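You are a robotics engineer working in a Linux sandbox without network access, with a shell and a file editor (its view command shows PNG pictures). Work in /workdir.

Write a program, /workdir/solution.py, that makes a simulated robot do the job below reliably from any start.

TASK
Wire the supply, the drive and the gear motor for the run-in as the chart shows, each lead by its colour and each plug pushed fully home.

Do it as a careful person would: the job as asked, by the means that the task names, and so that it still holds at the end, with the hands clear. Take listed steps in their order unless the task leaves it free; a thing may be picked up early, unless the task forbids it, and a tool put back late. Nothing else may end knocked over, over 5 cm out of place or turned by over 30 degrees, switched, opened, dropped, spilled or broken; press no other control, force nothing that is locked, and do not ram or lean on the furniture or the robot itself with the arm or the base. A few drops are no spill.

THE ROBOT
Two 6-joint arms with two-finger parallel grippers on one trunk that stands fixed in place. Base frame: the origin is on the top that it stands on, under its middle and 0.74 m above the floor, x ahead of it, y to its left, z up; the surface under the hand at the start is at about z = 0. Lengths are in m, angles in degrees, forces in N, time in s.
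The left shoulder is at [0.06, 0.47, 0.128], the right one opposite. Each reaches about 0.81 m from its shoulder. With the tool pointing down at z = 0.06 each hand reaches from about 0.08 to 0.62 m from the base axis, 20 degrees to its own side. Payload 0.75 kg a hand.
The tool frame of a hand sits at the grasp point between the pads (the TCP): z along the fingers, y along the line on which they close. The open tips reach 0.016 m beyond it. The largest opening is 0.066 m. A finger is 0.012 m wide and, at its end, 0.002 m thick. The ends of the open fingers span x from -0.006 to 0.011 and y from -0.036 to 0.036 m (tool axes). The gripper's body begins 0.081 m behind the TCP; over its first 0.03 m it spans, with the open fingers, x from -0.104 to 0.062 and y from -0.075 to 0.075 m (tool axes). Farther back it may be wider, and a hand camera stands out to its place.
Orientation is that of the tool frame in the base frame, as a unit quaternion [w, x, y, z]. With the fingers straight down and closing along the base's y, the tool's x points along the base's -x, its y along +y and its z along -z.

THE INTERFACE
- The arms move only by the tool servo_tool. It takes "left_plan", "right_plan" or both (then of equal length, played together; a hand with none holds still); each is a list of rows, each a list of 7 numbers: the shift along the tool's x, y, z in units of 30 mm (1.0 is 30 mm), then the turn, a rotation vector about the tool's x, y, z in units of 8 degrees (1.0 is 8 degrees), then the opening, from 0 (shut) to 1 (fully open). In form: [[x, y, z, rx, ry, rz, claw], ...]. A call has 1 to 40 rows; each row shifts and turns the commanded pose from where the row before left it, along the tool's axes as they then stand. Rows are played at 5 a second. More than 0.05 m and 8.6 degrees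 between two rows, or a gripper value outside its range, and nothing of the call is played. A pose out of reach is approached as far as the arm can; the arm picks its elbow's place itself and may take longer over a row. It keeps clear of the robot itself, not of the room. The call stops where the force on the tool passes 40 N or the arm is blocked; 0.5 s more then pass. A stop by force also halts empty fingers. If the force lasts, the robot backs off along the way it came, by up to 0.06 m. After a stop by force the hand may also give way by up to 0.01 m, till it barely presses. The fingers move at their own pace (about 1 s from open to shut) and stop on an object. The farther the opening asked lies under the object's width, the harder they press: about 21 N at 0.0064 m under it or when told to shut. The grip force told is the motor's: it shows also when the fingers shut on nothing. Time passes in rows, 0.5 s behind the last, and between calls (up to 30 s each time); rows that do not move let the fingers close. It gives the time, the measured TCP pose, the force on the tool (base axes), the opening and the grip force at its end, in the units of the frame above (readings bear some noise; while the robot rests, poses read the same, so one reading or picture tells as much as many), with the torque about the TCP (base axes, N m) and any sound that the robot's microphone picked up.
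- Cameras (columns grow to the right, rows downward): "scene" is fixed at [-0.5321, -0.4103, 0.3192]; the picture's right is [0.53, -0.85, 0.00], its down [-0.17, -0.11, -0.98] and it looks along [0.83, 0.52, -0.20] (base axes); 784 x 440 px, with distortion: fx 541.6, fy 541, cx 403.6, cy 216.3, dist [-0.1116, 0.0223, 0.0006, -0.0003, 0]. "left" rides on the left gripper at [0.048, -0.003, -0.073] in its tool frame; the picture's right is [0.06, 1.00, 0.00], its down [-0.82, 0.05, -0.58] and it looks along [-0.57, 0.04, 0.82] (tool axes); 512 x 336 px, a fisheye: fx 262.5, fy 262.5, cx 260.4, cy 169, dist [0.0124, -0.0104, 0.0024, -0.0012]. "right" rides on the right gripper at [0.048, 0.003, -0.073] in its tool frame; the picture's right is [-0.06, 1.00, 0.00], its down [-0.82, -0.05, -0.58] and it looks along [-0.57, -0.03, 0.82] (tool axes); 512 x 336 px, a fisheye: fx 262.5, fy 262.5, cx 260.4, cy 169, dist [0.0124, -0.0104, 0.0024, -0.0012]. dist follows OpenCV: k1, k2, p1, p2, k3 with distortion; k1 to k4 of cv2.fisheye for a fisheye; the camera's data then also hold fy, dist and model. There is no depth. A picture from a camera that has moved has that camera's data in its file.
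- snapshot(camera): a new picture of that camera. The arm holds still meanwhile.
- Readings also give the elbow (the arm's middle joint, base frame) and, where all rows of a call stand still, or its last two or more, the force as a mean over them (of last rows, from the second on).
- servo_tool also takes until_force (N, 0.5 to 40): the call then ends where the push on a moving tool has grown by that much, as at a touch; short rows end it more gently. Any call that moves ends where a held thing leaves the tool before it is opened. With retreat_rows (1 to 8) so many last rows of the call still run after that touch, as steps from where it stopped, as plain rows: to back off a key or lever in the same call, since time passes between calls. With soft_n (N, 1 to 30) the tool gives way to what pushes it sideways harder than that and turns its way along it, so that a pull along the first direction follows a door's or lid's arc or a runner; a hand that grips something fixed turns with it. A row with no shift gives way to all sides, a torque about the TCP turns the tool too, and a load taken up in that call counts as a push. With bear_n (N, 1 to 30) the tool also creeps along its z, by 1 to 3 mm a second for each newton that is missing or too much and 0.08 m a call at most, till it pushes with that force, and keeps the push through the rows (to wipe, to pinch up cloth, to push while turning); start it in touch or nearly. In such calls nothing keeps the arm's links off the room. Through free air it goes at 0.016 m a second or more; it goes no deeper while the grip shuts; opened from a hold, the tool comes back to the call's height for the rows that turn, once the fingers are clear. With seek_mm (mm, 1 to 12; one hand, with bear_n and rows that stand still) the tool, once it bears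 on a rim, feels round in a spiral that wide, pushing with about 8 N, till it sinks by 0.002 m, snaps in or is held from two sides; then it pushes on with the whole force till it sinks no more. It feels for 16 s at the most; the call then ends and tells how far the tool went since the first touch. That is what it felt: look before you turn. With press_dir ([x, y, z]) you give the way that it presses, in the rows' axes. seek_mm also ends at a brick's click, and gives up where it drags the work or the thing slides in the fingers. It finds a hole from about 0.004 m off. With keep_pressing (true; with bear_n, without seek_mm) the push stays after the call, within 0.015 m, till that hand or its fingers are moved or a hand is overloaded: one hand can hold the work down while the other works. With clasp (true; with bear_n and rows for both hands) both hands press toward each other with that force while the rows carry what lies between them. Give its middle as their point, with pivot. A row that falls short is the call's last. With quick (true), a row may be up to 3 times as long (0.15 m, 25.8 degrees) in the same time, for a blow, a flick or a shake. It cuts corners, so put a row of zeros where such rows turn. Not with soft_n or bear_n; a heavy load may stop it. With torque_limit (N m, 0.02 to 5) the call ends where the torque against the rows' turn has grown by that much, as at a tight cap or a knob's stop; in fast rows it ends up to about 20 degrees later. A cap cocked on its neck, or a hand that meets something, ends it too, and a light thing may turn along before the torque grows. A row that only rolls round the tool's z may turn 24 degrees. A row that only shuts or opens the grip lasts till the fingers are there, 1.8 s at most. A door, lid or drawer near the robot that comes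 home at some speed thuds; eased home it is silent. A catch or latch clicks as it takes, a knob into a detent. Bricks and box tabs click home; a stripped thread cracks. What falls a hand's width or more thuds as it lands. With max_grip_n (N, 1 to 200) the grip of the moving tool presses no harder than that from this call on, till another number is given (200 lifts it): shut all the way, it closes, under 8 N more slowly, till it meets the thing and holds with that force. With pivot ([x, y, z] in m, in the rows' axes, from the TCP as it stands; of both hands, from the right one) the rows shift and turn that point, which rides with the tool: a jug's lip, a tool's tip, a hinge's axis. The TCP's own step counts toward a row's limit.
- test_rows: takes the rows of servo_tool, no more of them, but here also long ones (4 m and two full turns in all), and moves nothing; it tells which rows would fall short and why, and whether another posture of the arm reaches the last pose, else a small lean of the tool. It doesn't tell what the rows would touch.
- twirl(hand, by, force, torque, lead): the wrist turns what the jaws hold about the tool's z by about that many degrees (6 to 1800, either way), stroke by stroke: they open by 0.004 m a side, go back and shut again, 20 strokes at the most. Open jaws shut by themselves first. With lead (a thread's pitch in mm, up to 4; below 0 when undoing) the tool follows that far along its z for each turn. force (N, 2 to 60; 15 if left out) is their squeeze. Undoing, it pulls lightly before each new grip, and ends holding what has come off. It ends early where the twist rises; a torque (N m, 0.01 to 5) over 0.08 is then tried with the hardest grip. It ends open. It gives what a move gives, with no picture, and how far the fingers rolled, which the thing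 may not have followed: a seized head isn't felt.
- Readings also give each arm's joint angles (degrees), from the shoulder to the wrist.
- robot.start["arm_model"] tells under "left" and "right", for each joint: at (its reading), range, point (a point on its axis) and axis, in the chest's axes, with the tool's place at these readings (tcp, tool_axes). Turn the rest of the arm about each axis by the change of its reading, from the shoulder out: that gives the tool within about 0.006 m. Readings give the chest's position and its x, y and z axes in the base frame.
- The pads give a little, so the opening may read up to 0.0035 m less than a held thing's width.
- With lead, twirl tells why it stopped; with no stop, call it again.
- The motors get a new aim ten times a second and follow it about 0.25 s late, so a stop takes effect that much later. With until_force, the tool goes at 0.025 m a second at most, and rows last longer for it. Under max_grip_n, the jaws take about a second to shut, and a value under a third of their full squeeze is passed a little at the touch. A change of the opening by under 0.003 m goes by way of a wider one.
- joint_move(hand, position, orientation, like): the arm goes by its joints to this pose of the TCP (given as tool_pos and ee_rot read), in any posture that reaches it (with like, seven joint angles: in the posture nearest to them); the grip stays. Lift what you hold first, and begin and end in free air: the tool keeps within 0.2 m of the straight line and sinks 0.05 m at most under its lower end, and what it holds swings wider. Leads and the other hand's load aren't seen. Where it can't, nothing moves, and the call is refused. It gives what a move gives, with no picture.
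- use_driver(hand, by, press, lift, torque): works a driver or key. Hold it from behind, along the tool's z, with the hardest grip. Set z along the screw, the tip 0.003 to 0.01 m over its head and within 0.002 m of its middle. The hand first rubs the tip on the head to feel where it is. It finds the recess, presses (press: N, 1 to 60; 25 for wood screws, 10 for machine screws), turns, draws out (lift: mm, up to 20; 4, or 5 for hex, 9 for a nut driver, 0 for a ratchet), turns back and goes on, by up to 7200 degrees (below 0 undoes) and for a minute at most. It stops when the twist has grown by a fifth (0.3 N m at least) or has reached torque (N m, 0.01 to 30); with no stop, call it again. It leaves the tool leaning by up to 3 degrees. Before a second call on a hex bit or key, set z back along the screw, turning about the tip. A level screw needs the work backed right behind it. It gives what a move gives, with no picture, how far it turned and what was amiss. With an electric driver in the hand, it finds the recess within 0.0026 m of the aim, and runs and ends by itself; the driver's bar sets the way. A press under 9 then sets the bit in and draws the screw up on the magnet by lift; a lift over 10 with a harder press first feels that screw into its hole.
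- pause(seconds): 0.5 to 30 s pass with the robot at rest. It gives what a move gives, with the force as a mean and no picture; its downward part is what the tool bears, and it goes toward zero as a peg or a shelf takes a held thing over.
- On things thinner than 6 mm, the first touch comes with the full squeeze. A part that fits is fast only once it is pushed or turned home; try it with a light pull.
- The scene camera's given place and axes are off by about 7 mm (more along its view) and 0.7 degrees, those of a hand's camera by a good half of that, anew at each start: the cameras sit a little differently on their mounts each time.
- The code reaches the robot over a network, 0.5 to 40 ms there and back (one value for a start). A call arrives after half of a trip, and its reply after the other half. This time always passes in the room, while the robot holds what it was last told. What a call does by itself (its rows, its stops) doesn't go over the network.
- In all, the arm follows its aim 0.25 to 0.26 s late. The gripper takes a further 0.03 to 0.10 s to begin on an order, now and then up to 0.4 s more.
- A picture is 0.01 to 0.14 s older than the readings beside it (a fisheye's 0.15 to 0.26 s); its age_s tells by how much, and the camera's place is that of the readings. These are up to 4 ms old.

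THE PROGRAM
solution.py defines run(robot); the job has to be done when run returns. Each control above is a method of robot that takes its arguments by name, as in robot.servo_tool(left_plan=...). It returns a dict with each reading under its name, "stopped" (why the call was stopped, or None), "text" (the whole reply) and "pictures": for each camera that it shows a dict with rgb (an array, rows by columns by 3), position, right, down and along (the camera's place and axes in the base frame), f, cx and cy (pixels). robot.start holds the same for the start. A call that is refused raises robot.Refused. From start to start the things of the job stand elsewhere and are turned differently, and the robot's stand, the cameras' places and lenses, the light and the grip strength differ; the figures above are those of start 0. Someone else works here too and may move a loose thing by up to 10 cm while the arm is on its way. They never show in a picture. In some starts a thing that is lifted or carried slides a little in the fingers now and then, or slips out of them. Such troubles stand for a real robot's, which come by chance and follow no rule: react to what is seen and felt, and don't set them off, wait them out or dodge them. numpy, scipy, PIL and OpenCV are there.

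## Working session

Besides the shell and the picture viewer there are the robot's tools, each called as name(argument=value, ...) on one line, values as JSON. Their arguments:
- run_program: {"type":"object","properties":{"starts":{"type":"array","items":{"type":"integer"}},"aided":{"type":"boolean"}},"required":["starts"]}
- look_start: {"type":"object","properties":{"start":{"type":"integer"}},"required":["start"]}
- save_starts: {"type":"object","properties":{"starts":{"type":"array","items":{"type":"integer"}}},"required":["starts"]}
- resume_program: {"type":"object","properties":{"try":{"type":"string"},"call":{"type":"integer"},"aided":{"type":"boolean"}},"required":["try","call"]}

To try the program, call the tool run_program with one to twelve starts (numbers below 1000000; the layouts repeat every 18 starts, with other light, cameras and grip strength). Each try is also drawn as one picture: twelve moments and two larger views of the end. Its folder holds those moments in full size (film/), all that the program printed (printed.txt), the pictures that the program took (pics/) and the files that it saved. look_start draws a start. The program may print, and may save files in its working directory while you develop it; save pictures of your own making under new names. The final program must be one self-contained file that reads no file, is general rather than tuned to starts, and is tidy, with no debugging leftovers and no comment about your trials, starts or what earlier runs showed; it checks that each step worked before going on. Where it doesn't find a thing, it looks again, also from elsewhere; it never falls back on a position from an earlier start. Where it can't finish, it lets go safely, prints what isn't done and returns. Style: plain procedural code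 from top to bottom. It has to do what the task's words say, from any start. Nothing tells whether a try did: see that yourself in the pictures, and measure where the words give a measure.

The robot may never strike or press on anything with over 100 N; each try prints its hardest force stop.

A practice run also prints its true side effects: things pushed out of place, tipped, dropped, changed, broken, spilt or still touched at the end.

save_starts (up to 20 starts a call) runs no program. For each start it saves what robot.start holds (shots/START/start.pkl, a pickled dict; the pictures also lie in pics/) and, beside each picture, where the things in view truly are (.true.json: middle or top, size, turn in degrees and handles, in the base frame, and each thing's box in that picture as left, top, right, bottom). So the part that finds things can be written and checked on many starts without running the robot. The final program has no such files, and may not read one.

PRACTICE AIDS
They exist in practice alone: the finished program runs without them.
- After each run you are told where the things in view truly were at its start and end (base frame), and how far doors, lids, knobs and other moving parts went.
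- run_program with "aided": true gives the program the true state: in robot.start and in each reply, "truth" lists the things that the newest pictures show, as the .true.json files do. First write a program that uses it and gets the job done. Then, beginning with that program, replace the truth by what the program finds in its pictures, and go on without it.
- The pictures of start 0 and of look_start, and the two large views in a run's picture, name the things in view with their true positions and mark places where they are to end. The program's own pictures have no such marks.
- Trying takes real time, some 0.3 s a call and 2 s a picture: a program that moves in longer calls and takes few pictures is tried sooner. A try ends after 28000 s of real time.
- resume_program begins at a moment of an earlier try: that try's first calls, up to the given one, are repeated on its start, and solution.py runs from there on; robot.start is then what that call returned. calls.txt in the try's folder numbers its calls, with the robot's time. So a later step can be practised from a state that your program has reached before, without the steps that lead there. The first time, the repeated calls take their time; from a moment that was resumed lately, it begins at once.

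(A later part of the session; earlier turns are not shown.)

```bash
cd /workdir; cat src/h_find.py src/k_run.py
```

```text
# ---------------------------------------------------------------- finding the leads

def on_map(layer, points):
    return sample(layer, (points[..., 1::-1] - MAP_GRID[0, 0, 1::-1]) / MAP_CELL)


def in_sight(job, view, camera, points):
    """Which points near the bench the view shows from above, with nothing in the way."""
    seen = apply(invert(camera), points)
    pixels, sight = project(view, seen), camera[0] - points
    shown = inside(view, pixels, 2) & (unit(seen)[..., 2] > 0.3) & (unit(sight)[..., 2] > 0.5)
    shown[shown] = sample(view["open"], pixels[shown]) > 2
    for rise in (0.0, 0.018, 0.036, 0.046, 0.07, 0.095, 0.14):
        between = points[shown] + sight[shown] * np.minimum(rise / sight[shown][:, 2:], 1)
        shown[shown] = np.minimum(device_distance(job, between), robot_distance(apply(bench_pose(job["bench"]), between))) > 0.002
    return shown


def overhead(view, camera, shown, height):
    """The view as from straight above at this height: how much each shown cell of the map has each lead's colour."""
    colours = np.zeros(MAP_GRID.shape)
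    colours[shown] = sample(view["image"], project(view, apply(invert(camera), MAP_GRID[shown] + [0, 0, height])))
    layers = {colour: lead_likeness(colours, colour) * shown for colour in COLOURS}
    value = colours.max(axis=-1)
    dark_line = ramp(value / (ndimage.grey_closing(value, 6) + 1), 0.8, 0.64) * ndimage.minimum_filter(shown, 5)
    coloured = ndimage.maximum_filter(np.max([layers[colour] for colour in COLOURS if colour != "black"], axis=0), 4)
    layers["black"] = np.maximum(layers["black"], dark_line) * (1 - ramp(coloured, 0.1, 0.5))
    return layers


def lying(place, heading, height):
    return np.r_[place[:2], height], rot_z(heading)


def heading_of(pose):
    return np.degrees(np.arctan2(pose[1][1, 0], pose[1][0, 0]))


def middle_of(plug):
    return apply(plug, [-BODY_LENGTH / 2, 0, 0])


def roll_of(pose):
    return np.degrees(np.arctan2(pose[1][2, 1], pose[1][2, 2]))


def on_edge(plug, roll):
    """A plug at the same place on the bench, rolled by this angle."""
    height = LYING_HEIGHT * abs(rot_x(roll)[1, 1:]).sum()
    return np.r_[plug[0][:2], height], rot_z(heading_of(plug)) @ rot_x(roll)


def on_its_side(plug):
    return abs(roll_of(plug)) > 30


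def shows_roll(view, camera, plug):
    """Whether a view is from near and above a plug, so that it tells a broad face from a narrow one."""
    sight = apply(invert(on_edge(plug, 0)), camera[0])
    return (np.linalg.norm(sight) < 0.19 and abs(sight[1]) < 0.45 * sight[2]
            and inside(view, project(view, apply(invert(camera), plug[0])), 25))


def shell_match(view, camera, plug):
    """How well the bare metal ahead of the green plug agrees with an oblong shell at this pose."""
    corners = list(itertools.product((0, PIN_LENGTH["green"]), *[(half, -half) for half in BOX_SHELL]))
    pixels = np.round(8 * project(view, apply(compose(invert(camera), plug), corners))).astype(np.int32)
    mask = cv2.fillPoly(np.zeros(view["open"].shape, np.uint8), [cv2.convexHull(pixels)], 1, shift=3)
    warmth = view["image"][..., 0] / (view["image"][..., 2] + 1)
    bare = 1 - ndimage.maximum_filter(np.maximum(likeness(view["image"], "green"), ramp(warmth, 1.2, 1.4)), 3)
    around = warmth[(cv2.dilate(mask, np.ones((25, 25))) > 0) & (bare > 0.9)]
    return np.sum((ramp(warmth - np.median(around), 0.04, 0.14) - 0.5) * bare * mask) if len(around) else 0.0


def fit_lying(view, camera, colour, plug):
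    """The pose of a plug on the bench and how well it fits.  The square green one may lie on an edge or on its side."""
    flat, share = fit_plug(view, colour, camera, on_edge(plug, 0), [0.005, 0.005, 0.0003, 0.1, 0.5, 8], (8, 4, 3))
    fits = [(on_edge(flat, 0), share)]
    if colour != "green" or np.linalg.norm(camera[0] - plug[0]) > 0.19:
        return fits[0]
    for roll in (0, -25, 25, 45):
        start = moved(on_edge(flat, roll), (camera[0] - flat[0]) * [1, 1, 0] * 0.00006 * abs(roll) / camera[0][2])
        pose, share = fit_plug(view, colour, camera, start, [0.004, 0.004, 0.001, 10, 5, 8], (8, 5, 3, 3))
        roll = wrap(4 * roll_of(pose)) / 4
        fits.append((on_edge(pose, roll * (abs(roll) > 12)), share - 0.05))
    pose, share = max(fits, key=lambda fit: fit[1])
    other = rolled(pose, -np.copysign(90, roll_of(pose)))
    if shows_roll(view, camera, pose) and shell_match(view, camera, other) > max(40, 0.92 * shell_match(view, camera, pose)):
        return other, share
    return pose, share


def plugs_in(view, camera, colour, layers):
    """The plugs of a colour in a view, as thick patches with a cable leaving them, each with how well it fits.

    That cable may be hidden under another lead.
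    """
    cover = ndimage.maximum_filter(np.max([layers[other] for other in COLOURS if other != colour], axis=0), 4)
    layer = np.maximum(layers[colour], 0.48 * ramp(cover, 0.1, 0.5))
    mask = cv2.morphologyEx((layers[colour] > 0.5).astype(np.uint8), cv2.MORPH_CLOSE, np.ones((3, 3)))
    thickness = ndimage.gaussian_filter(cv2.distanceTransform(mask, cv2.DIST_L2, 5), 1.0) * MAP_CELL
    thickness[ndimage.maximum_filter(thickness, 21) > 0.016] = 0
    headings, plugs = np.arange(0, 360, 5), []
    ways = np.array([rot_z(heading)[:, 0] for heading in headings])
    for _ in range(5):
        peak, thick = MAP_GRID.reshape(-1, 3)[thickness.argmax()], thickness.max()
        if thick < 0.0052:
            break
        middle = MAP_GRID[(np.linalg.norm(MAP_GRID - peak, axis=-1) < 0.022) & (thickness > 0.65 * thick)].mean(axis=0)
        thickness[np.minimum(*np.linalg.norm([MAP_GRID - middle, MAP_GRID - peak], axis=-1)) < 0.02] = 0
        tails = on_map(layer, middle - ways[:, None] * np.linspace(0.02, 0.034, 8)[:, None]).mean(axis=1)
        tails = ndimage.gaussian_filter1d(tails, 1.0, mode="wrap")
        best = np.flatnonzero((tails == ndimage.maximum_filter1d(tails, 9, mode="wrap")) & (tails > max(0.25, 0.6 * tails.max())))
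        fits = [fit_lying(view, camera, colour, lying(middle + ways[k] * BODY_LENGTH / 2, headings[k], LYING_HEIGHT))
                for k in best[np.argsort(-tails[best])][:3]]
        plugs += [(plug, share * ramp(on_map(layer, apply(plug, TAIL_POINTS)).mean(), 0.2, 0.6)) for plug, share in fits]
    return distinct([(plug, share) for plug, share in plugs if share > 0.5])


def distinct(plugs):
    """Of the plugs that share a place, the one that fits best; the best come first."""
    kept = []
    for plug, share in sorted(plugs, key=lambda fit: -fit[1]):
        if all(np.linalg.norm(middle_of(plug) - middle_of(other)) > 0.035 for other, _ in kept):
            kept.append((plug, share))
    return kept


def notice(job, view):
    """Bring the map of the cables and the list of the lying plugs up to date with a view.

    A wired lead hangs in the air, at no certain height, so it is drawn wide.
    """
    camera = camera_of(job, view)
    shown = in_sight(job, view, camera, MAP_GRID + [0, 0, ARC_HEIGHT])
    layers = overhead(view, camera, shown, ARC_HEIGHT)
    for colour in wired(job):
        arc = layers[colour] * (abs(beyond_arc(job, colour, MAP_GRID)) < 0.06)
        job["map"][colour][shown] = ndimage.maximum_filter(ramp(arc, 0.4, 0.8), 7)[shown]
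    shown = in_sight(job, view, camera, MAP_GRID + [0, 0, LYING_HEIGHT])
    cables, layers = (overhead(view, camera, shown, height) for height in (CABLE_RADIUS, LYING_HEIGHT))
    for colour in (colour for colour in COLOURS if open_sockets(job, colour)):
        job["map"][colour][shown] = cables[colour][shown]
        still = [(plug, share * (1 - 0.3 * on_map(1.0 * shown, apply(plug, BODY_POINTS)).min())) for plug, share in job["lying"][colour]
                 if on_map(shown * (1 - layers[colour]), apply(plug, BODY_POINTS)).mean() < 0.5]
        found = [(plug if shows_roll(view, camera, plug) else as_before(job, colour, plug), share)
                 for plug, share in plugs_in(view, camera, colour, layers)]
        job["lying"][colour] = distinct(found + still)


def as_before(job, colour, plug):
    """A plug with the roll that it had when last seen at this place."""
    known = [other for other, _ in job["lying"][colour] if np.linalg.norm((middle_of(other) - middle_of(plug))[:2]) < 0.008]
    return on_edge(plug, roll_of(known[0])) if known else plug


def open_sockets(job, colour):
    return [name for name in job["chart"][colour] if name not in job["plugged"]]


def filled_sockets(job, colour):
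    return [name for name in job["chart"][colour] if name in job["plugged"]]


def forget(job, colour):
    job["map"][colour], job["lying"][colour] = np.zeros(MAP_GRID.shape[:2]), []


def cable_spots(job, colour):
    """Poses on straight, bare stretches of a cable, each with how clear it lies."""
    layers = job["map"]
    crowd = np.max([layers[each] for each in COLOURS], axis=0)
    offsets = np.stack(np.meshgrid(*[np.arange(-7, 8) * MAP_CELL] * 2, indexing="ij"), axis=-1)
    scores = []
    for heading in range(0, 180, 10):
        along, across = np.moveaxis(abs(offsets @ rot_z(heading)[:2, :2]), -1, 0)
        line = ramp(along, 0.012, 0.01) * ramp(across, 0.002, 0.0)
        flanks = ramp(along, 0.009, 0.007) * ramp(abs(across - 0.009), 0.003, 0.002)
        scores.append(cv2.filter2D(layers[colour], -1, line / line.sum()) - 1.5 * cv2.filter2D(crowd, -1, flanks / flanks.sum()))
    score, headings, spots = np.max(scores, axis=0), 10 * np.argmax(scores, axis=0), []
    score[MAP_GRID[..., 0] < -0.32] = 0
    for plug in free_plugs(job, colour):
        score[np.linalg.norm(MAP_GRID - middle_of(plug), axis=-1) < 0.034] = 0
    while score.max() > 0.35:
        cell = np.unravel_index(np.argmax(score), score.shape)
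        spots.append((lying(MAP_GRID[cell], headings[cell], CABLE_RADIUS), score[cell]))
        score[max(cell[0] - 4, 0):cell[0] + 5, max(cell[1] - 4, 0):cell[1] + 5] = 0
    return spots


def free_plugs(job, colour):
    return [plug for plug, _ in job["lying"][colour][:len(open_sockets(job, colour))]]


def socket_for(job, colour, plug):
    """The left end of a lead goes to its left socket, so that the cable makes no loop."""
    names = sorted(open_sockets(job, colour), key=lambda name: SOCKETS[name][1])
    others = [middle_of(other) for other in free_plugs(job, colour) if other is not plug]
    outward = middle_of(plug) - others[0] if others else plug[1][:, 0]
    return names[-1 if outward[1] > 0 else 0]


def inner_first(job, colour):
    """Whether a plug that waited before this lead's inner socket would lie out of reach."""
    return remoteness(job, socket_place(min(job["chart"][colour], key=lambda name: abs(SOCKETS[name][1]))) - [0.11, 0, 0]) > 2


def next_socket(job, colour):
    return sorted(open_sockets(job, colour), key=lambda name: abs(SOCKETS[name][1]))[0 if inner_first(job, colour) else -1]


def next_plugs(job, colour):
    """The plugs of a lead that may go in now: that for the next socket, or both if it keeps failing."""
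    return [plug for plug in free_plugs(job, colour)
            if socket_for(job, colour, plug) == next_socket(job, colour) or job["setbacks"][colour] >= PATIENCE]


def survey(job, colour):
    """Look down on the bench from one place after another, the likeliest first, until a lead's free plugs are found."""
    near = expected_place(job, colour)
    places = [(rank + abs(middle - near[0]) / 0.06 + abs(own_side(job, hand) * y - near[1]) / 0.1 + 0.5 * (hand != job["working"]),
               hand, x, y, z, heading, pitch) for hand in HANDS for rank, middle, x, y, z, heading, pitch in SURVEY_POSES]
    for tried, (_, hand, x, y, z, heading, pitch) in enumerate(sorted(places)[:5 + 3 * job["setbacks"][colour]]):
        if len(free_plugs(job, colour)) == len(open_sockets(job, colour)) or (tried > 1 and next_plugs(job, colour)):
            return
        work_with(job, hand)
        side = own_side(job, hand)
        goal = nearest_posture(job, hand, (x, side * y, z), side * heading, pitch, FULL_OPENING, 0.02)
        if goal is not None and go(job, hand, goal, FULL_OPENING):
            notice(job, look(job, hand))
            note("survey", hand, x, y, pitch, [(middle_of(plug)[:2].round(3).tolist(), round(heading_of(plug)), round(roll_of(plug)), round(float(share), 2)) for plug, share in job["lying"][colour]])


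def expected_place(job, colour):
    return job["expected"].get(colour, before_socket(next_socket(job, colour)))


def hidden_plug(job, colour):
    """Where a plug that was not made out most likely lies: where its lead is thickest, near the place expected."""
    score = ndimage.gaussian_filter(job["map"][colour], 2.5) - np.linalg.norm(MAP_GRID - expected_place(job, colour), axis=-1)
    known = [middle_of(plug) for plug in free_plugs(job, colour)]
    for place in known + [socket_place(name) * [1, 1, 0] for name in job["plugged"]]:
        score[np.linalg.norm(MAP_GRID - place, axis=-1) < 0.05] = -np.inf
    place = MAP_GRID.reshape(-1, 3)[score.argmax()]
    way = min((place - spot[0] for spot, _ in cable_spots(job, colour)), key=lambda way: abs(np.linalg.norm(way) - 0.05), default=place)
    return lying(place + unit(way) * BODY_LENGTH / 2, np.degrees(np.arctan2(way[1], way[0])), LYING_HEIGHT)


def crowding(job, colour, points):
    """How much of these places the other leads cover."""
    return np.max([on_map(job["map"][other], points) for other in COLOURS if other != colour], axis=0).mean()


def before_socket(name):
    return socket_place(name) - [0.06, 0, 0]


def beyond_arc(job, colour, place):
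    """How far a place lies outside the half ellipse in which a lead hangs once both its plugs are in; inside, below 0."""
    ends, place = [SOCKETS[name][1] for name in job["chart"][colour]], np.asarray(place)
    radius, half = CABLE_LENGTH / np.pi, abs(ends[0] - ends[1]) / 2
    out = np.minimum(place[..., 0] + BODY_LENGTH + RELIEF_LENGTH, 0) / np.sqrt(2 * radius ** 2 - half ** 2)
    return (np.hypot(out, (place[..., 1] - np.mean(ends)) / half) - 1) * radius


def curl_cost(colour, names, plug):
    """A cost for slack between the sockets and the square plug: a slack cable curls, and turns that plug on its side."""
    back = [-BODY_LENGTH - RELIEF_LENGTH, 0, 0]
    slack = [CABLE_LENGTH - np.linalg.norm(apply(plug, back) - socket_place(name) - back) for name in names]
    return max(max(slack, default=0.0) - 0.045, 0.0) / 0.012 if colour == "green" else 0.0


def wired(job):
    return [colour for colour in COLOURS if not open_sockets(job, colour)]


def under_arcs(job, colours, place):
    """How much (0 to 1) the arc of one of these leads hangs in the way of fingers at a place."""
    return max([ramp(abs(beyond_arc(job, colour, place)), 0.04, 0.018) for colour in colours], default=0.0)


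def under_cables(job, colour, place):
    """The same for the arcs of all wired leads and for the cable that stands out from another lead's first plug."""
    first = [name for other in COLOURS if other not in [colour] + wired(job) for name in filled_sockets(job, other)]
    return max([under_arcs(job, wired(job), place)]
               + [ramp(abs(place[1] - SOCKETS[name][1]), 0.035, 0.018) * ramp(place[0], -0.15, -0.12) for name in first])


def across_arcs(job, place, goal):
    """Whether the arc of a wired lead hangs between two places."""
    return any(beyond_arc(job, colour, place) * beyond_arc(job, colour, goal) < 0 for colour in wired(job))


CABLE_LENGTH = 0.31
PATIENCE = 5
ARC_HEIGHT = 0.03
MAP_CELL = 0.002
MAP_GRID = np.stack(np.meshgrid(np.arange(-0.34, 0.008, MAP_CELL), np.arange(-0.5, 0.5, MAP_CELL), 0.0, indexing="ij"), axis=-1)[:, :, 0]
TAIL_POINTS = np.linspace([-0.033, 0, 0], [-0.044, 0, 0], 5)
BODY_POINTS = np.linspace([-0.005, -0.004, 0], [-0.025, 0.004, 0], 5)
SURVEY_POSES = ((0, -0.09, -0.11, 0.21, 0.19, 0, 0), (0, -0.09, -0.11, 0.06, 0.19, 0, 0), (0, -0.18, -0.14, 0.25, 0.2, 0, -20),
                (0, -0.18, -0.13, 0.1, 0.2, 0, -20), (1.5, -0.1, -0.05, 0.2, 0.16, 0, -20), (1.5, -0.1, -0.05, 0.06, 0.16, 0, -20),
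                (1.5, -0.06, -0.08, 0.33, 0.17, 0, 0), (3, -0.12, -0.12, 0.1, 0.14, -50, 0), (3, -0.12, -0.12, 0.2, 0.14, 40, 0),
                (3, -0.26, -0.2, 0.2, 0.2, 0, -25))


# ---------------------------------------------------------------- the job

def put_back(job, grip):
    """Lay a plug that did not go in back on the bench."""
    hand = grip["hand"]
    place, axes = tool(job, hand)
    slide(job, hand, (np.r_[min(place[0], -0.055), place[1:]], axes), learn=0.0)
    if job[hand]["opening"] < 0.001:
        let_go(job, hand, grip["opening"])
    else:
        draw_back(job, hand)
        lay_down(job, grip)


def work_on(job, grip):
    """Take one step with a lead: plug one end in, or lay it where it can be taken.  True if a plug went home."""
    note("GRIP", *show_grip(grip))
    colour, hand, name = grip["colour"], grip["hand"], grip["socket"]
    others = [(plug, 0.6) for plug in free_plugs(job, colour) if plug is not grip["plug"]]
    towing = towed_plug(job, colour, grip["plug"]) is not None
    end = middle_of(others[0][0]) if others else apply(grip["plug"], [-CABLE_LENGTH - 0.06, 0, 0])
    job["expected"][colour] = middle_of(grip["plug"])
    grip = take_hold(job, grip)
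    if grip is None:
        return False
    held = held_pose(tool(job, hand), grip, job[hand]["opening"])
    draw_back(job, hand)
    if not holds(job, grip):
        note("slipped")
        put_back(job, grip)
    elif name is None:
        lay_down(job, grip)
    elif (len(open_sockets(job, colour)) == 1 or pull_through(job, grip, held, end)) and plug_in(job, grip, held):
        let_go(job, hand, 0.026)
        job["plugged"].append(name)
        job["setbacks"][colour] = 0
        check_plug(job, colour, name)
    else:
        put_back(job, grip)
    forget(job, colour)
    if name not in job["plugged"] and not towing:
        job["lying"][colour], job["expected"][colour] = others, tool(job, hand)[0]
    return name in job["plugged"]


def check_plug(job, colour, name):
    if not confirm(job, colour, name):
        job["plugged"].remove(name)
        job["expected"].pop(colour, None)
        job["setbacks"][colour] += 1
        forget(job, colour)


def check_plugs(job):
    """Look at every plug that was put in; True if all are still home."""
    job["heard"], count = "", len(job["plugged"])
    for name in sorted(job["plugged"], key=lambda name: SOCKETS[name][1] * own_side(job, job["working"]), reverse=True):
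        check_plug(job, SOCKETS[name][0], name)
    return len(job["plugged"]) == count


def unfinished(job):
    return [colour for colour in COLOURS if open_sockets(job, colour) and job["setbacks"][colour] < MOST_SETBACKS and job["steps"] < MOST_STEPS]


def hindrances(job, colour):
    """For each other lead, how much this one's arc would hang in the way of the plug that is to be taken next."""
    return {other: max([under_arcs(job, [colour], middle_of(plug)) for plug in plugs_to_take(job, other)], default=0.0)
            for other in unfinished(job) if other != colour}


def reluctance(job, colour):
    """A begun lead comes first, then one that lies free, is in no other's way and need not climb over an arc later.

    Where the middle of the bench is out of reach the inner sockets come first; but before that the green lead is towed
    clear, as the others might drag it there.
    """
    plugs, begun = plugs_to_take(job, colour), len(open_sockets(job, colour)) == 1
    crowded = min([12 * crowding(job, colour, apply(plug, ROOM_POINTS)) for plug in plugs], default=2.0)
    behind = ramp(np.mean([middle_of(plug)[0] for plug in free_plugs(job, colour)] or [0.0]), -0.11, -0.16)
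    enclosed = sum(beyond_arc(job, colour, middle_of(plug)) < 0 for other in hindrances(job, colour) for plug in plugs_to_take(job, other))
    outward = abs(SOCKETS[next_socket(job, colour)][1])
    urgent = colour == "green" and bool(towing_plugs(job, colour))
    order = 120 * outward - 12 * urgent if inner_first(job, colour) and not begun else -5 * outward
    return (3 * sum(hindrances(job, colour).values()) + min(crowded, 2.0) + 0.4 * enclosed - 2 * behind + order
            + 0.7 * max(0, job["setbacks"][colour] - 1) - 5 * begun)


def wire_up(job):
    while unfinished(job):
        colour = min(unfinished(job), key=lambda each: reluctance(job, each))
        job["steps"] += 1
        checkpoint(job)
        note("== LEAD", colour, len(job["plugged"]), list(job["setbacks"].values()), {each: round(float(reluctance(job, each)), 1) for each in unfinished(job)})
        survey(job, colour)
        in_way = [other for other, amount in hindrances(job, colour).items() if amount > 0.7 and job["setbacks"][other] < 2]
        if in_way and len(open_sockets(job, colour)) == 2 and not towing_plugs(job, colour):
            colour = in_way[0]
            grip = shifting_grip(job, colour)
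        elif roll_flat(job, colour):
            job["setbacks"][colour] += 1
            continue
        else:
            grip = plugging_grip(job, colour) or shifting_grip(job, colour)
        if grip is None:
            note("no grip for", colour)
            forget(job, colour)
        if grip is None or not work_on(job, grip):
            job["setbacks"][colour] += 1
            if not filled_sockets(job, colour):
                survey(job, colour)
        if "pop" in job["heard"]:
            check_plugs(job)


def run(robot):
    job = new_job(robot)
    try:
        if get_ready(job):
            wire_up(job)
            while not check_plugs(job):
                wire_up(job)
            for hand in HANDS:
                park(job, hand)
    except robot.Refused as refusal:
        print(f"The robot refused a call: {refusal}")
        robot.servo_tool(**{hand + "_plan": [[0, 0, 0, 0, 0, 0, 0.5]] * 5 for hand in HANDS})
    for colour in COLOURS:
        for name in open_sockets(job, colour):
            print(f"Not done: the {colour} lead is not plugged into {name}.")


MOST_SETBACKS = 14
MOST_STEPS = 60
```

```bash
cd /workdir; cat src/f_route.py src/j_insert.py
```

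```text
# ---------------------------------------------------------------- keeping clear

def hand_balls(opening):
    """Balls (middle in the tool's frame, radius) that cover the fingers, the gripper and the wrist."""
    finger = np.array([[-0.004, 0.001, 0.014, 0.002], [0.004, 0.001, 0.014, 0.002], [0.001, 0.005, 0.002, 0.007],
                       [0.0, 0.008, -0.013, 0.011], [-0.001, 0.012, -0.032, 0.016], [0.0, 0.011, -0.055, 0.02]])
    finger[:, 1] += opening / 2
    body = [[0, y, -0.1, 0.025] for y in (-0.055, -0.02, 0.02, 0.055)]
    body += [[x, 0, -0.11, 0.032] for x in (-0.08, -0.045, 0.04)] + [[0.048, 0, -0.085, 0.024]]
    return np.vstack([finger, finger * [1, -1, 1, 1], body, [[0, 0, -0.145, 0.04], [0, 0, -HAND_LENGTH, 0.04]]])


def arm_balls(job, hand, q, opening):
    """The balls of the hand with its load, of the elbow's flanks and, last, eight along the arm, in the bench frame."""
    elbow, wrist, pose = arm_chain(hand, q + job[hand]["errors"][:6])
    balls = np.vstack([*job[hand]["load"], hand_balls(opening)])
    flanks = elbow + np.outer([0.04, -0.04], rot_z(-SIDE[hand] * q[0])[:, 1])
    links = np.vstack([flanks, np.linspace(wrist, elbow, 6)[1:], np.linspace(elbow, shoulder(hand), 5)[1:4]])
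    return apply(job[hand]["footing"], np.vstack([apply(pose, balls[:, :3]), links])), np.r_[balls[:, 3], LINK_RADII]


def box_distance(points, boxes):
    beyond = np.maximum(boxes[:, 0] - points[..., None, :], points[..., None, :] - boxes[:, 1])
    return (np.linalg.norm(np.maximum(beyond, 0), axis=-1) + np.minimum(beyond.max(axis=-1), 0)).min(axis=-1)


def drum_distance(points, drums):
    off = np.linalg.norm(points[..., None, :2] - drums[:, :2], axis=-1) - drums[:, 2]
    above = points[..., 2:] - drums[:, 3]
    return (np.hypot(np.maximum(off, 0), np.maximum(above, 0)) + np.minimum(np.maximum(off, above), 0)).min(axis=-1)


def robot_distance(points):
    """Distance of points in the base frame from the robot's post and from the feet of the post and the arms."""
    post = np.hypot(points[..., 0] + POST_LEAN * (points[..., 2] - 0.085), points[..., 1]) - 0.022
    return np.minimum(post, drum_distance(points, ROBOT_FEET))


def device_distance(job, points):
    """Distance of points in the bench frame from the devices and from the plugs that are in."""
    plugs = [socket_place(name) + [[-0.045, -0.009, -0.009], [0, 0.009, 0.009]] for name in job["plugged"]]
    return np.minimum(box_distance(points, np.array(list(BOXES) + plugs)), drum_distance(points, MOTOR_DRUM))


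def clearance(job, hand, q, opening):
    """The least gap between an arm and the things around it; only the fingers may come down to the bench.

    The robot keeps clear of itself by its own readings.
    """
    points, radii = arm_balls(job, hand, q, opening)
    other, pose, balls = HANDS[hand == "left"], forward(hand, q), hand_balls(opening)
    others, other_radii = arm_balls(job, other, job[other]["q"], FULL_OPENING)
    chart = np.max([0.087 - points @ CHART_NORMAL, points[:, 2] - 0.29, abs(points[:, 1]) - 0.33], axis=0)
    return min((device_distance(job, points) - radii).min(), (chart - radii)[:-3].min(),
               (points[:, 2] - radii)[radii > 0.02].min() - 0.012,
               (robot_distance(apply(pose, balls[:, :3])) - balls[:, 3]).min(),
               robot_distance(apply(bench_pose(job["bench"]), points[-8:-3])).min() - 0.07,
               (np.linalg.norm(points[:, None] - others, axis=-1) - radii[:, None] - other_radii).min() - 0.02)


def feasible(job, hand, pose, opening, margin):
    """Joint angles for a pose that is in reach and clear by the margin, else None."""
    q = joints_for(job, hand, pose)
    if q is None or np.min([q - JOINT_LOW, JOINT_HIGH - q]) < min(3.0, 600 * margin):
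        return None
    return q if clearance(job, hand, q, opening) >= margin else None


def softness(q):
    """A cost for an elbow that is nearly straight."""
    return 3 * ramp(q[2], 65, 30)


def ways_round(job, hand, start, goal):
    """Lists of joint angles to pass between two postures: straight, then ever higher and wider."""
    yield []
    ends = [tool(job, hand, q) for q in (start, goal)]
    for height in (0.11, 0.17, 0.24, 0.33):
        lifted = [(np.r_[place[:2], max(place[2], height)], axes) for place, axes in ends]
        drawn = [(np.r_[np.clip(place[0], -0.13, -0.1), place[1:]], axes) for place, axes in lifted]
        for poses in (lifted[:1], lifted[1:], lifted, drawn, [lifted[0], *drawn, lifted[1]]):
            stops = [joints_for(job, hand, pose) for pose in poses]
            if all(q is not None for q in stops):
                yield stops
    for height in (0.2, 0.33):
        raised = [raised_posture(hand, q, height) for q in (start, goal)]
        yield raised
        yield [raised[0], np.r_[raised[0][:5], raised[1][5]], raised[1]]


def ways_aside(job, hand, start, goal):
    """Ways that begin or end along the faces, for an arm that is too stretched to rise."""
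    shift = [0, 0.12 * own_side(job, hand), 0.015]
    first, last = (joints_for(job, hand, moved(tool(job, hand, q), shift)) for q in (start, goal))
    if first is not None:
        yield from ([first] + stops for stops in ways_round(job, hand, first, goal))
    if last is not None:
        yield from (stops + [last] for stops in ways_round(job, hand, start, last))


def raised_posture(hand, q, height):
    """Fingers straight down at this height, with the same swing of the arm and roll of the wrist."""
    out = np.clip(np.hypot(*(arm_chain(hand, q)[1] - shoulder(hand))[:2]), 0.28, 0.4)
    plain = inverse(hand, (np.r_[shoulder(hand)[:2] + [out, 0], height], tool_axes(0)))
    return np.r_[q[0], plain[1:5], q[5]]


def route(job, hand, start, goal, opening, margin):
    """A clear path of joint angles from one posture to another, or None."""
    needed = min(margin, *(clearance(job, hand, q, opening) - 0.002 for q in (start, goal)))
    lowest = min(tool(job, hand, q)[0][2] for q in (start, goal)) - 0.005
    for stops in itertools.chain(ways_round(job, hand, start, goal), ways_aside(job, hand, start, goal)):
        path = []
        for a, b in zip([start] + stops, stops + [goal]):
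            path += straight_path(job, hand, a, b) or joint_path(a, b)
        if all(clearance(job, hand, q, opening) >= needed and tool(job, hand, q)[0][2] > min(lowest, 0.1) for q in path):
            return path
    return None


def take_over(job, hand, rise=0.01):
    """Give the arm a known command just above where it stands."""
    place, axes = forward(hand, job[hand]["q"])
    aim = inverse(hand, (place + [0, 0, rise], axes))
    aim = job[hand]["q"] if aim is None else aim
    place, axes = forward(hand, aim)
    quaternion = np.roll(Rotation.from_matrix(axes).as_quat(), 1)
    try:
        take_reading(job, job["robot"].joint_move(hand=hand, position=place.tolist(), orientation=quaternion.tolist()))
    except job["robot"].Refused:
        aim = job[hand]["q"]
    job[hand].update(aim=aim.copy(), unsure=False)


def go(job, hand, goal, opening=None, margin=0.015):
    """Travel to these joint angles, if there are any, through free air; True if the arm got there."""
    arm = job[hand]
    for _ in range(0 if goal is None else 2):
        if arm["unsure"]:
            take_over(job, hand)
        path = route(job, hand, arm["q"], goal, max(arm["opening"], opening or 0), margin)
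        if path is None:
            return False
        if follow(job, hand, path, opening, rest=2):
            return True
        if arm["load"] and arm["stopped"]:
            break
    return False


def slide(job, hand, pose, opening=None, rest=1, learn=0.6):
    """Move the tool straight to a pose close by; True if it got there unhindered."""
    if job[hand]["unsure"]:
        take_over(job, hand, 0.0)
    goal = joints_for(job, hand, pose)
    path = None if goal is None else straight_path(job, hand, job[hand]["q"], goal, 0.008)
    return path is not None and follow(job, hand, path, opening, rest, learn)


def park(job, hand):
    goal = raised_posture(hand, np.zeros(6), 0.32)
    return abs(job[hand]["q"] - goal).max() < 3 or go(job, hand, goal) or go(job, hand, goal, margin=0.002)


def work_with(job, hand):
    """Get the other arm out of this one's way."""
    park(job, HANDS[hand == "left"])
    job["working"] = hand


def nearest_posture(job, hand, place, heading, pitch, opening, margin):
    """Joint angles at or near a wished pose that are in reach and clear, or None."""
    options = itertools.product((0, 0.03, -0.03, 0.06), (0, 0.04, -0.04, 0.08, -0.08), (0, 0.03, 0.06), (0, -15, 15, -30),
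                                (0, 15, -15, 30, -30), (0, 25, -25))
    for *shift, lean, roll, swing in sorted(options, key=lambda x: np.linalg.norm(np.divide(x, [.03, .04, .03, 12, 15, 20]))):
        q = feasible(job, hand, (np.add(place, shift), tool_axes(heading + swing, pitch + lean, roll)), opening, margin)
        if q is not None and softness(q) < 2.5:
            return q
    return None


BOXES = np.array([[[0, 0.164, 0], [0.12, 0.334, 0.11]], [[0, -0.115, 0], [0.07, 0.115, 0.1]],
                  [[0, -0.305, 0], [0.05, -0.175, 0.097]], [[0.05, -0.41, 0], [0.18, -0.26, 0.14]]])
MOTOR_DRUM = np.array([[0.098, -0.322, 0.031, 0.262]])
LINK_RADII = (0.019, 0.019, 0.03, 0.025, 0.025, 0.03, 0.035, 0.027, 0.027, 0.027)
ROBOT_FEET = np.array([[0, 0, 0.057, 0.058], [-0.004, 0, 0.035, 0.085]] + [
    [x, y, radius, height] for y in (0.47, -0.47)
    for x, radius, height in ((0.066, 0.12, 0.012), (0.062, 0.112, 0.088), (0.06, 0.05, 0.17), (-0.08, 0.11, 0.08))])
POST_LEAN = 0.31


# ---------------------------------------------------------------- plugging in

def sharp_camera(job, view):
    """The camera's pose, set right by the discs that the view shows."""
    discs = disc_edges(view, camera_of(job, view), 8)
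    if not discs:
        return camera_of(job, view)

    def residual(x):
        misses = disc_misses(view, camera_of(job, dict(view, q=view["q"] + x)), discs)
        return (misses + job[view["hand"]]["errors"][17]) / EDGE_NOISE

    return camera_of(job, dict(view, q=view["q"] + least_squares(residual, np.zeros(6), np.zeros(6), np.full(6, 0.1))))


def aim_pose(colour, name, held, roll, gap):
    """The tool's pose that has the held plug square before a socket, the pin's tip this far from the face."""
    return compose((socket_place(name) - [gap + PIN_LENGTH[colour], 0, 0], rot_x(roll)), invert(held))


def entry_for(job, grip, held, margin):
    """The best roll, stand-off and lift with which the hand can bring the held plug home, or None.

    The wrist may not turn so far from where it took the plug that it winds up the cable.
    """
    hand, colour, name, best = grip["hand"], grip["colour"], grip["socket"], (np.inf, None)
    for roll, (stand_off, lift) in itertools.product((0,) if colour == "green" else ENTRY_ROLLS, STAND_OFFS[int(grip["pitch"] < 0):]):
        cost = abs(roll) / 20 + (STAND_OFFS[0][0] - stand_off) / 0.006
        home = aim_pose(colour, name, held, roll, -PIN_LENGTH[colour])
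        q = feasible(job, hand, home, 0.024, margin) if cost < best[0] else None
        if q is not None and abs(wound_heading(job, hand, q) - grip["wound"]) < grip.get("most turn", 165):
            before = aim_pose(colour, name, held, roll, stand_off)
            joints = [q] + [feasible(job, hand, moved(before, [0, 0, rise]), 0.024, margin) for rise in (0, lift)]
            if all(each is not None for each in joints) and np.ptp(joints, axis=0).max() < 40:
                best = min(best, (cost + softness(joints[1]), (roll, stand_off, lift)), key=lambda option: option[0])
    return best[1]


def beside_disc(view, camera, name):
    """The view without the socket's disc, against which a plug of the same colour has no outline."""
    rim = project(view, apply(invert(camera), disc_rim(name, radius=DISC_RADIUS + 0.0015)))
    return dict(view, open=cv2.fillPoly(view["open"].copy(), [np.round(rim).astype(np.int32)], 0))


def see_held(job, grip, held, touching):
    """The plug's pose in the hand, if it is made out, and how far the tip's true place is off the arm's reading.

    The plug is taken to sit as before unless it fits clearly better tilted, or slid away.
    """
    hand, colour = grip["hand"], grip["colour"]
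    view = look(job, hand)
    camera = sharp_camera(job, view)
    view = beside_disc(view, camera, grip["socket"])
    true_tool = compose(camera, invert(camera_in_tool(job[hand])))
    fits, rise, roll = [], 0.0012 if touching else 0.0004, 2.0 if colour == "green" else 0.1
    loose = [0.005, 0.0005, 0.002, 3 * roll, 12, 3], (14, 8, 4, 3, 3)
    for doubt, tilt, spread, reaches in ((0.0, 0, [0.002, 0.0004, rise, roll, 0.4, 1], (6, 3, 3)),
                                         (0.1, 0, [0.002, 0.0004, rise, roll, 5, 1], (7, 4, 3)),
                                         (0.2, 0, *loose), (0.25, 22, *loose), (0.25, -22, *loose)):
        plug, share = fit_plug(view, colour, camera, compose(true_tool, tilted(held, tilt)), spread, reaches, touching)
        fits.append((share - doubt, compose(invert(true_tool), plug)))
        note("   held", round(share, 2), *show_held(fits[-1][1]))
        if share > 0.85:
            break
    share, held = max(fits, key=lambda fit: fit[0])
    tip = apply(held, [PIN_LENGTH[colour], 0, 0])
    note("   tip", ((apply(true_tool, tip) - socket_place(grip["socket"])) * 1000).round(1), "off", ((apply(tool(job, hand), tip) - apply(true_tool, tip)) * 1000).round(1))
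    return (held if share > 0.25 and holds(job, grip) else None), apply(tool(job, hand), tip) - apply(true_tool, tip)


def line_up(job, hand, pose, tip):
    """Creep up to a pose until the tip is in line with its place there."""
    for back in (0.003, 0.001, 0.0, 0.0, 0.0):
        if not follow(job, hand, [job[hand]["q"] + nudge_for(job, hand, moved(pose, [-back, 0, 0]), tip)], learn=0.35):
            return
        miss = apply(tool(job, hand), tip) - apply(pose, tip)
        if back < 0.002 and np.linalg.norm(miss[1:]) < 0.0004:
            return


def sideways_give(job, hand):
    """How far the soft arm gives way along the faces for each metre that it gives way under a push toward them."""
    slope = job[hand]["footing"][1] @ jacobian(hand, job[hand]["q"])[:3]
    give = slope @ (slope[0] / JOINT_STIFFNESS)
    return give[1] / give[0]


def push_home(job, hand, pose, tip, entered=False):
    """Push the tip in, counted from its pose at the face, until it bears up; gives its depth and if it snapped home.

    What the force reads at the first step is the friction of the joints.
    """
    already, lean, snapped, forces = len(job["heard"]), np.zeros(3), False, []
    depth = command = (apply(tool(job, hand), tip) - apply(pose, tip))[0]
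    while command < 0.05:
        command += 0.002 if snapped else 0.0035
        aside = (depth > 0.0025) * (command - depth) * sideways_give(job, hand)
        free = slide(job, hand, moved(pose, lean + [command, aside, 0]), learn=0.0)
        depth = (apply(tool(job, hand), tip) - apply(pose, tip))[0]
        note("   push", round(command * 1000), ((apply(tool(job, hand), tip) - apply(pose, tip)) * 1000).round(1), job[hand]["force"], (lean * 1000).round(1))
        forces.append(-job[hand]["footing"][1][0] @ job[hand]["force"])
        friction = np.clip(forces[0], 2, 11)
        most_push, most_lead = (13, 0.013) if snapped else (17, 0.025) if entered or depth > 0.0035 else (10, 0.011)
        snapped = "snap" in job["heard"][already:]
        if not free or forces[-1] > most_push + friction or command - depth > most_lead + 0.0006 * friction:
            break
        if depth > 0.0025 and not snapped:
            lean -= (apply(tool(job, hand), PAD) - apply(pose, PAD)) * [0, 0.7, 0.7]
    return depth, snapped


def carry(job, hand, held, goal):
    job[hand]["load"] = [np.r_[apply(held, [x, 0, 0]), radius] for x, radius in ((0.008, 0.005), (-0.007, 0.008), (-0.03, 0.008))]
    arrived = go(job, hand, goal, margin=0.008)
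    job[hand]["load"] = []
    return arrived


def dragged(end, start, goal):
    """The pose in which a lead's free end comes to lie as the cable is led from one place to another."""
    for place in np.linspace(start, goal, 8):
        apart = (end - place) * [1, 1, 0]
        end = place + unit(apart) * min(np.linalg.norm(apart), np.sqrt(LEASH ** 2 - place[2] ** 2) - 0.06)
    return lying(end + unit(apart) * BODY_LENGTH / 2, np.degrees(np.arctan2(apart[1], apart[0])), LYING_HEIGHT)


def pull_through(job, grip, held, end):
    """Draw the lead out and up, so that its other end slides from under the rest and comes to lie before its socket.

    The cable leaves the held plug straight back.  Turned far while it hangs, it would roll the square plug over.
    """
    hand, colour = grip["hand"], grip["colour"]
    name = next(name for name in job["chart"][colour] if name != grip["socket"])
    start, own = middle_of(grip["plug"]), SOCKETS[grip["socket"]][1]
    side, options = np.sign(own - SOCKETS[name][1]), []
    above = [other for other in wired(job) if beyond_arc(job, other, np.linspace(start, end, 20)).min() < -0.005]
    below = [other for other in wired(job) if other not in above]
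    for x, out, z, heading in itertools.product((-0.07, -0.1, -0.13), np.arange(0, 0.17, 0.02), np.arange(0.09, 0.27, 0.025), (78, 60, 40, 0)):
        plug = lying(np.array([x, own + side * out]) + rot_z(side * heading)[:2, 0] * BODY_LENGTH / 2, side * heading, z)
        trailing = dragged(end, apply(grip["plug"], BEHIND), apply(plug, BEHIND))
        caught = any(beyond_arc(job, other, middle_of(trailing)) * beyond_arc(job, other, before_socket(name)) < 0 for other in above)
        propped = max(under_arcs(job, below, apply(trailing, [-back, 0, 0])) for back in (0.06, 0.09, 0.12))
        twist = abs(wrap(heading_of(trailing) + 180 - side * heading)) * z / (2.5 if colour == "green" else 15)
        options.append((waiting_cost(job, colour, name, trailing) + 5 * caught + 2.5 * propped + twist
                        + curl_cost(colour, [grip["socket"]], trailing) + z / 0.25 + out / 0.3 + abs(x + 0.1) / 0.2, plug, trailing))
    for _, plug, trailing in sorted(options, key=lambda option: option[0]):
        goal = feasible(job, hand, compose(plug, invert(held)), 0.02, 0.02)
        if goal is not None and abs(wound_heading(job, hand, goal) - wound_heading(job, hand, job[hand]["q"])) < 180:
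            note("pull", start[:2], "to", middle_of(plug), round(heading_of(plug)), "end", end[:2], "->", middle_of(trailing)[:2], round(heading_of(trailing)))
            job["expected"][colour] = middle_of(trailing)
            return carry(job, hand, held, goal)
    return True


def plug_in(job, grip, held):
    """Carry the held plug to its socket and push it home; True if it snapped in."""
    hand, colour, name = grip["hand"], grip["colour"], grip["socket"]
    entry = entry_for(job, grip, held, 0.002) or entry_for(job, grip, held, -0.003)
    if entry is None:
        return False
    roll, stand_off, lift = entry
    arrived = carry(job, hand, held, joints_for(job, hand, moved(aim_pose(colour, name, held, roll, stand_off), [0, 0, lift])))
    checkpoint(job, grip=grip, held=held)
    misses = 0
    for _ in SEARCH_HEIGHTS if arrived else ():
        if not (holds(job, grip) and slide(job, hand, aim_pose(colour, name, held, roll, stand_off))):
            break
        held, off = see_held(job, grip, held, False)
        if held is None or any(feasible(job, hand, aim_pose(colour, name, held, roll, gap), 0.024, -0.004) is None
                               for gap in (0.009, -PIN_LENGTH[colour])):
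            note("   lost, or no room to push")
            break
        tip = apply(held, [PIN_LENGTH[colour], 0, 0])
        pose = moved(aim_pose(colour, name, held, roll, 0), off + [0, 0, SEARCH_HEIGHTS[misses]])
        slide(job, hand, moved(pose, [-0.009, 0, 0]))
        line_up(job, hand, moved(pose, [-0.002, 0, 0]), tip)
        depth, snapped = push_home(job, hand, pose, tip)
        if snapped:
            return True
        held = see_held(job, grip, held, depth < 0.003)[0] or held
        misses += int(depth < 0.003)
    return False


def plug_gap(job, view, colour, name):
    """How far the plug's body stands off its socket in a view; None where the socket holds no plug."""
    camera = sharp_camera(job, view)
    home = socket_place(name), np.eye(3)
    plug, share = fit_plug(beside_disc(view, camera, name), colour, camera, home, [0.003, 0.0005, 0.0002, 3, 1, 2], (7, 4, 3))
    shown = lead_likeness(sample(view["image"], project(view, apply(compose(invert(camera), home), BODY_POINTS[2:]))), colour).mean()
    note("   home?", name, round(share, 2), round(shown, 2), ((plug[0] - socket_place(name)) * 1000).round(1), turn_of(plug[1]).round(1))
    return -plug[0][0] if share > 0.35 else 0.0 if shown > 0.5 else None


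def checking_grips(job, colour, name):
    """Ways for a hand to hover over a socket, ready to press its plug: the hand, the plug's pose in it and its roll."""
    plug, without = lying(np.zeros(2), 0, LYING_HEIGHT), dict(job, plugged=[other for other in job["plugged"] if other != name])
    hands = sorted(HANDS, key=lambda each: stretch(job, each, socket_place(name)) + 0.8 * (each != job["working"]))
    for hand, pitch in itertools.product(hands, (27, 18, 9, 5, 1)):
        grip = {"hand": hand, "colour": colour, "socket": name, "plug": plug, "spot": body_spot(plug), "cable": False,
                "swing": 0, "pitch": pitch, "roll": 0, "back": rear_hold(pitch), "wound": 0, "most turn": np.inf}
        held = held_pose(grip_pose(grip), grip)
        entry = entry_for(without, grip, held, 0.0)
        for back in () if entry is None else (0.05, 0.04, 0.06, 0.03):
            home = aim_pose(colour, name, held, entry[0], -PIN_LENGTH[colour])
            above = feasible(job, hand, backed_off(home, back), 0.034, 0.002)
            if above is not None:
                yield hand, held, entry[0], above


def confirm(job, colour, name):
    """Look at a socket whose plug snapped in, and press the plug home if it stands off; False if it is seen not to be in."""
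    presses, looked = 0, False
    grips = itertools.cycle(itertools.islice(checking_grips(job, colour, name), 3))
    for hand, held, roll, above in itertools.islice(grips, MOST_PRESSES + 1):
        work_with(job, hand)
        if not go(job, hand, above, 0.034, 0.008):
            continue
        gap, looked = plug_gap(job, look(job, hand), colour, name), True
        if gap is not None and gap < (0.002 if presses else 0.0013):
            return True
        if gap is not None and presses < MOST_PRESSES:
            at_face, presses = aim_pose(colour, name, held, roll, 0), presses + 1
            pose = moved(at_face, [PIN_LENGTH[colour] - gap, 0, 0])
            if slide(job, hand, backed_off(pose, 0.006)) and slide(job, hand, pose):
                send(job, hand, [], 0.0, rest=5)
                push_home(job, hand, at_face, apply(held, [PIN_LENGTH[colour], 0, 0]), entered=True)
            let_go(job, hand, 0.026)
    return not looked


STAND_OFFS = ((0.028, 0.03), (0.018, 0.025), (0.012, 0.01))
ENTRY_ROLLS = (0, 10, -10, 20, -20, 30, -30, 40, -40, 48, -48)
JOINT_STIFFNESS = np.array([2.6, 4.0, 4.9, 1.2, 2.4, 0.2])
LEASH = 0.315
MOST_PRESSES = 4
BEHIND = np.array([-0.115, 0.0, 0.0])
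SEARCH_HEIGHTS = (0.0, 0.0, 0.0015, -0.0015, 0.003, -0.003)
```

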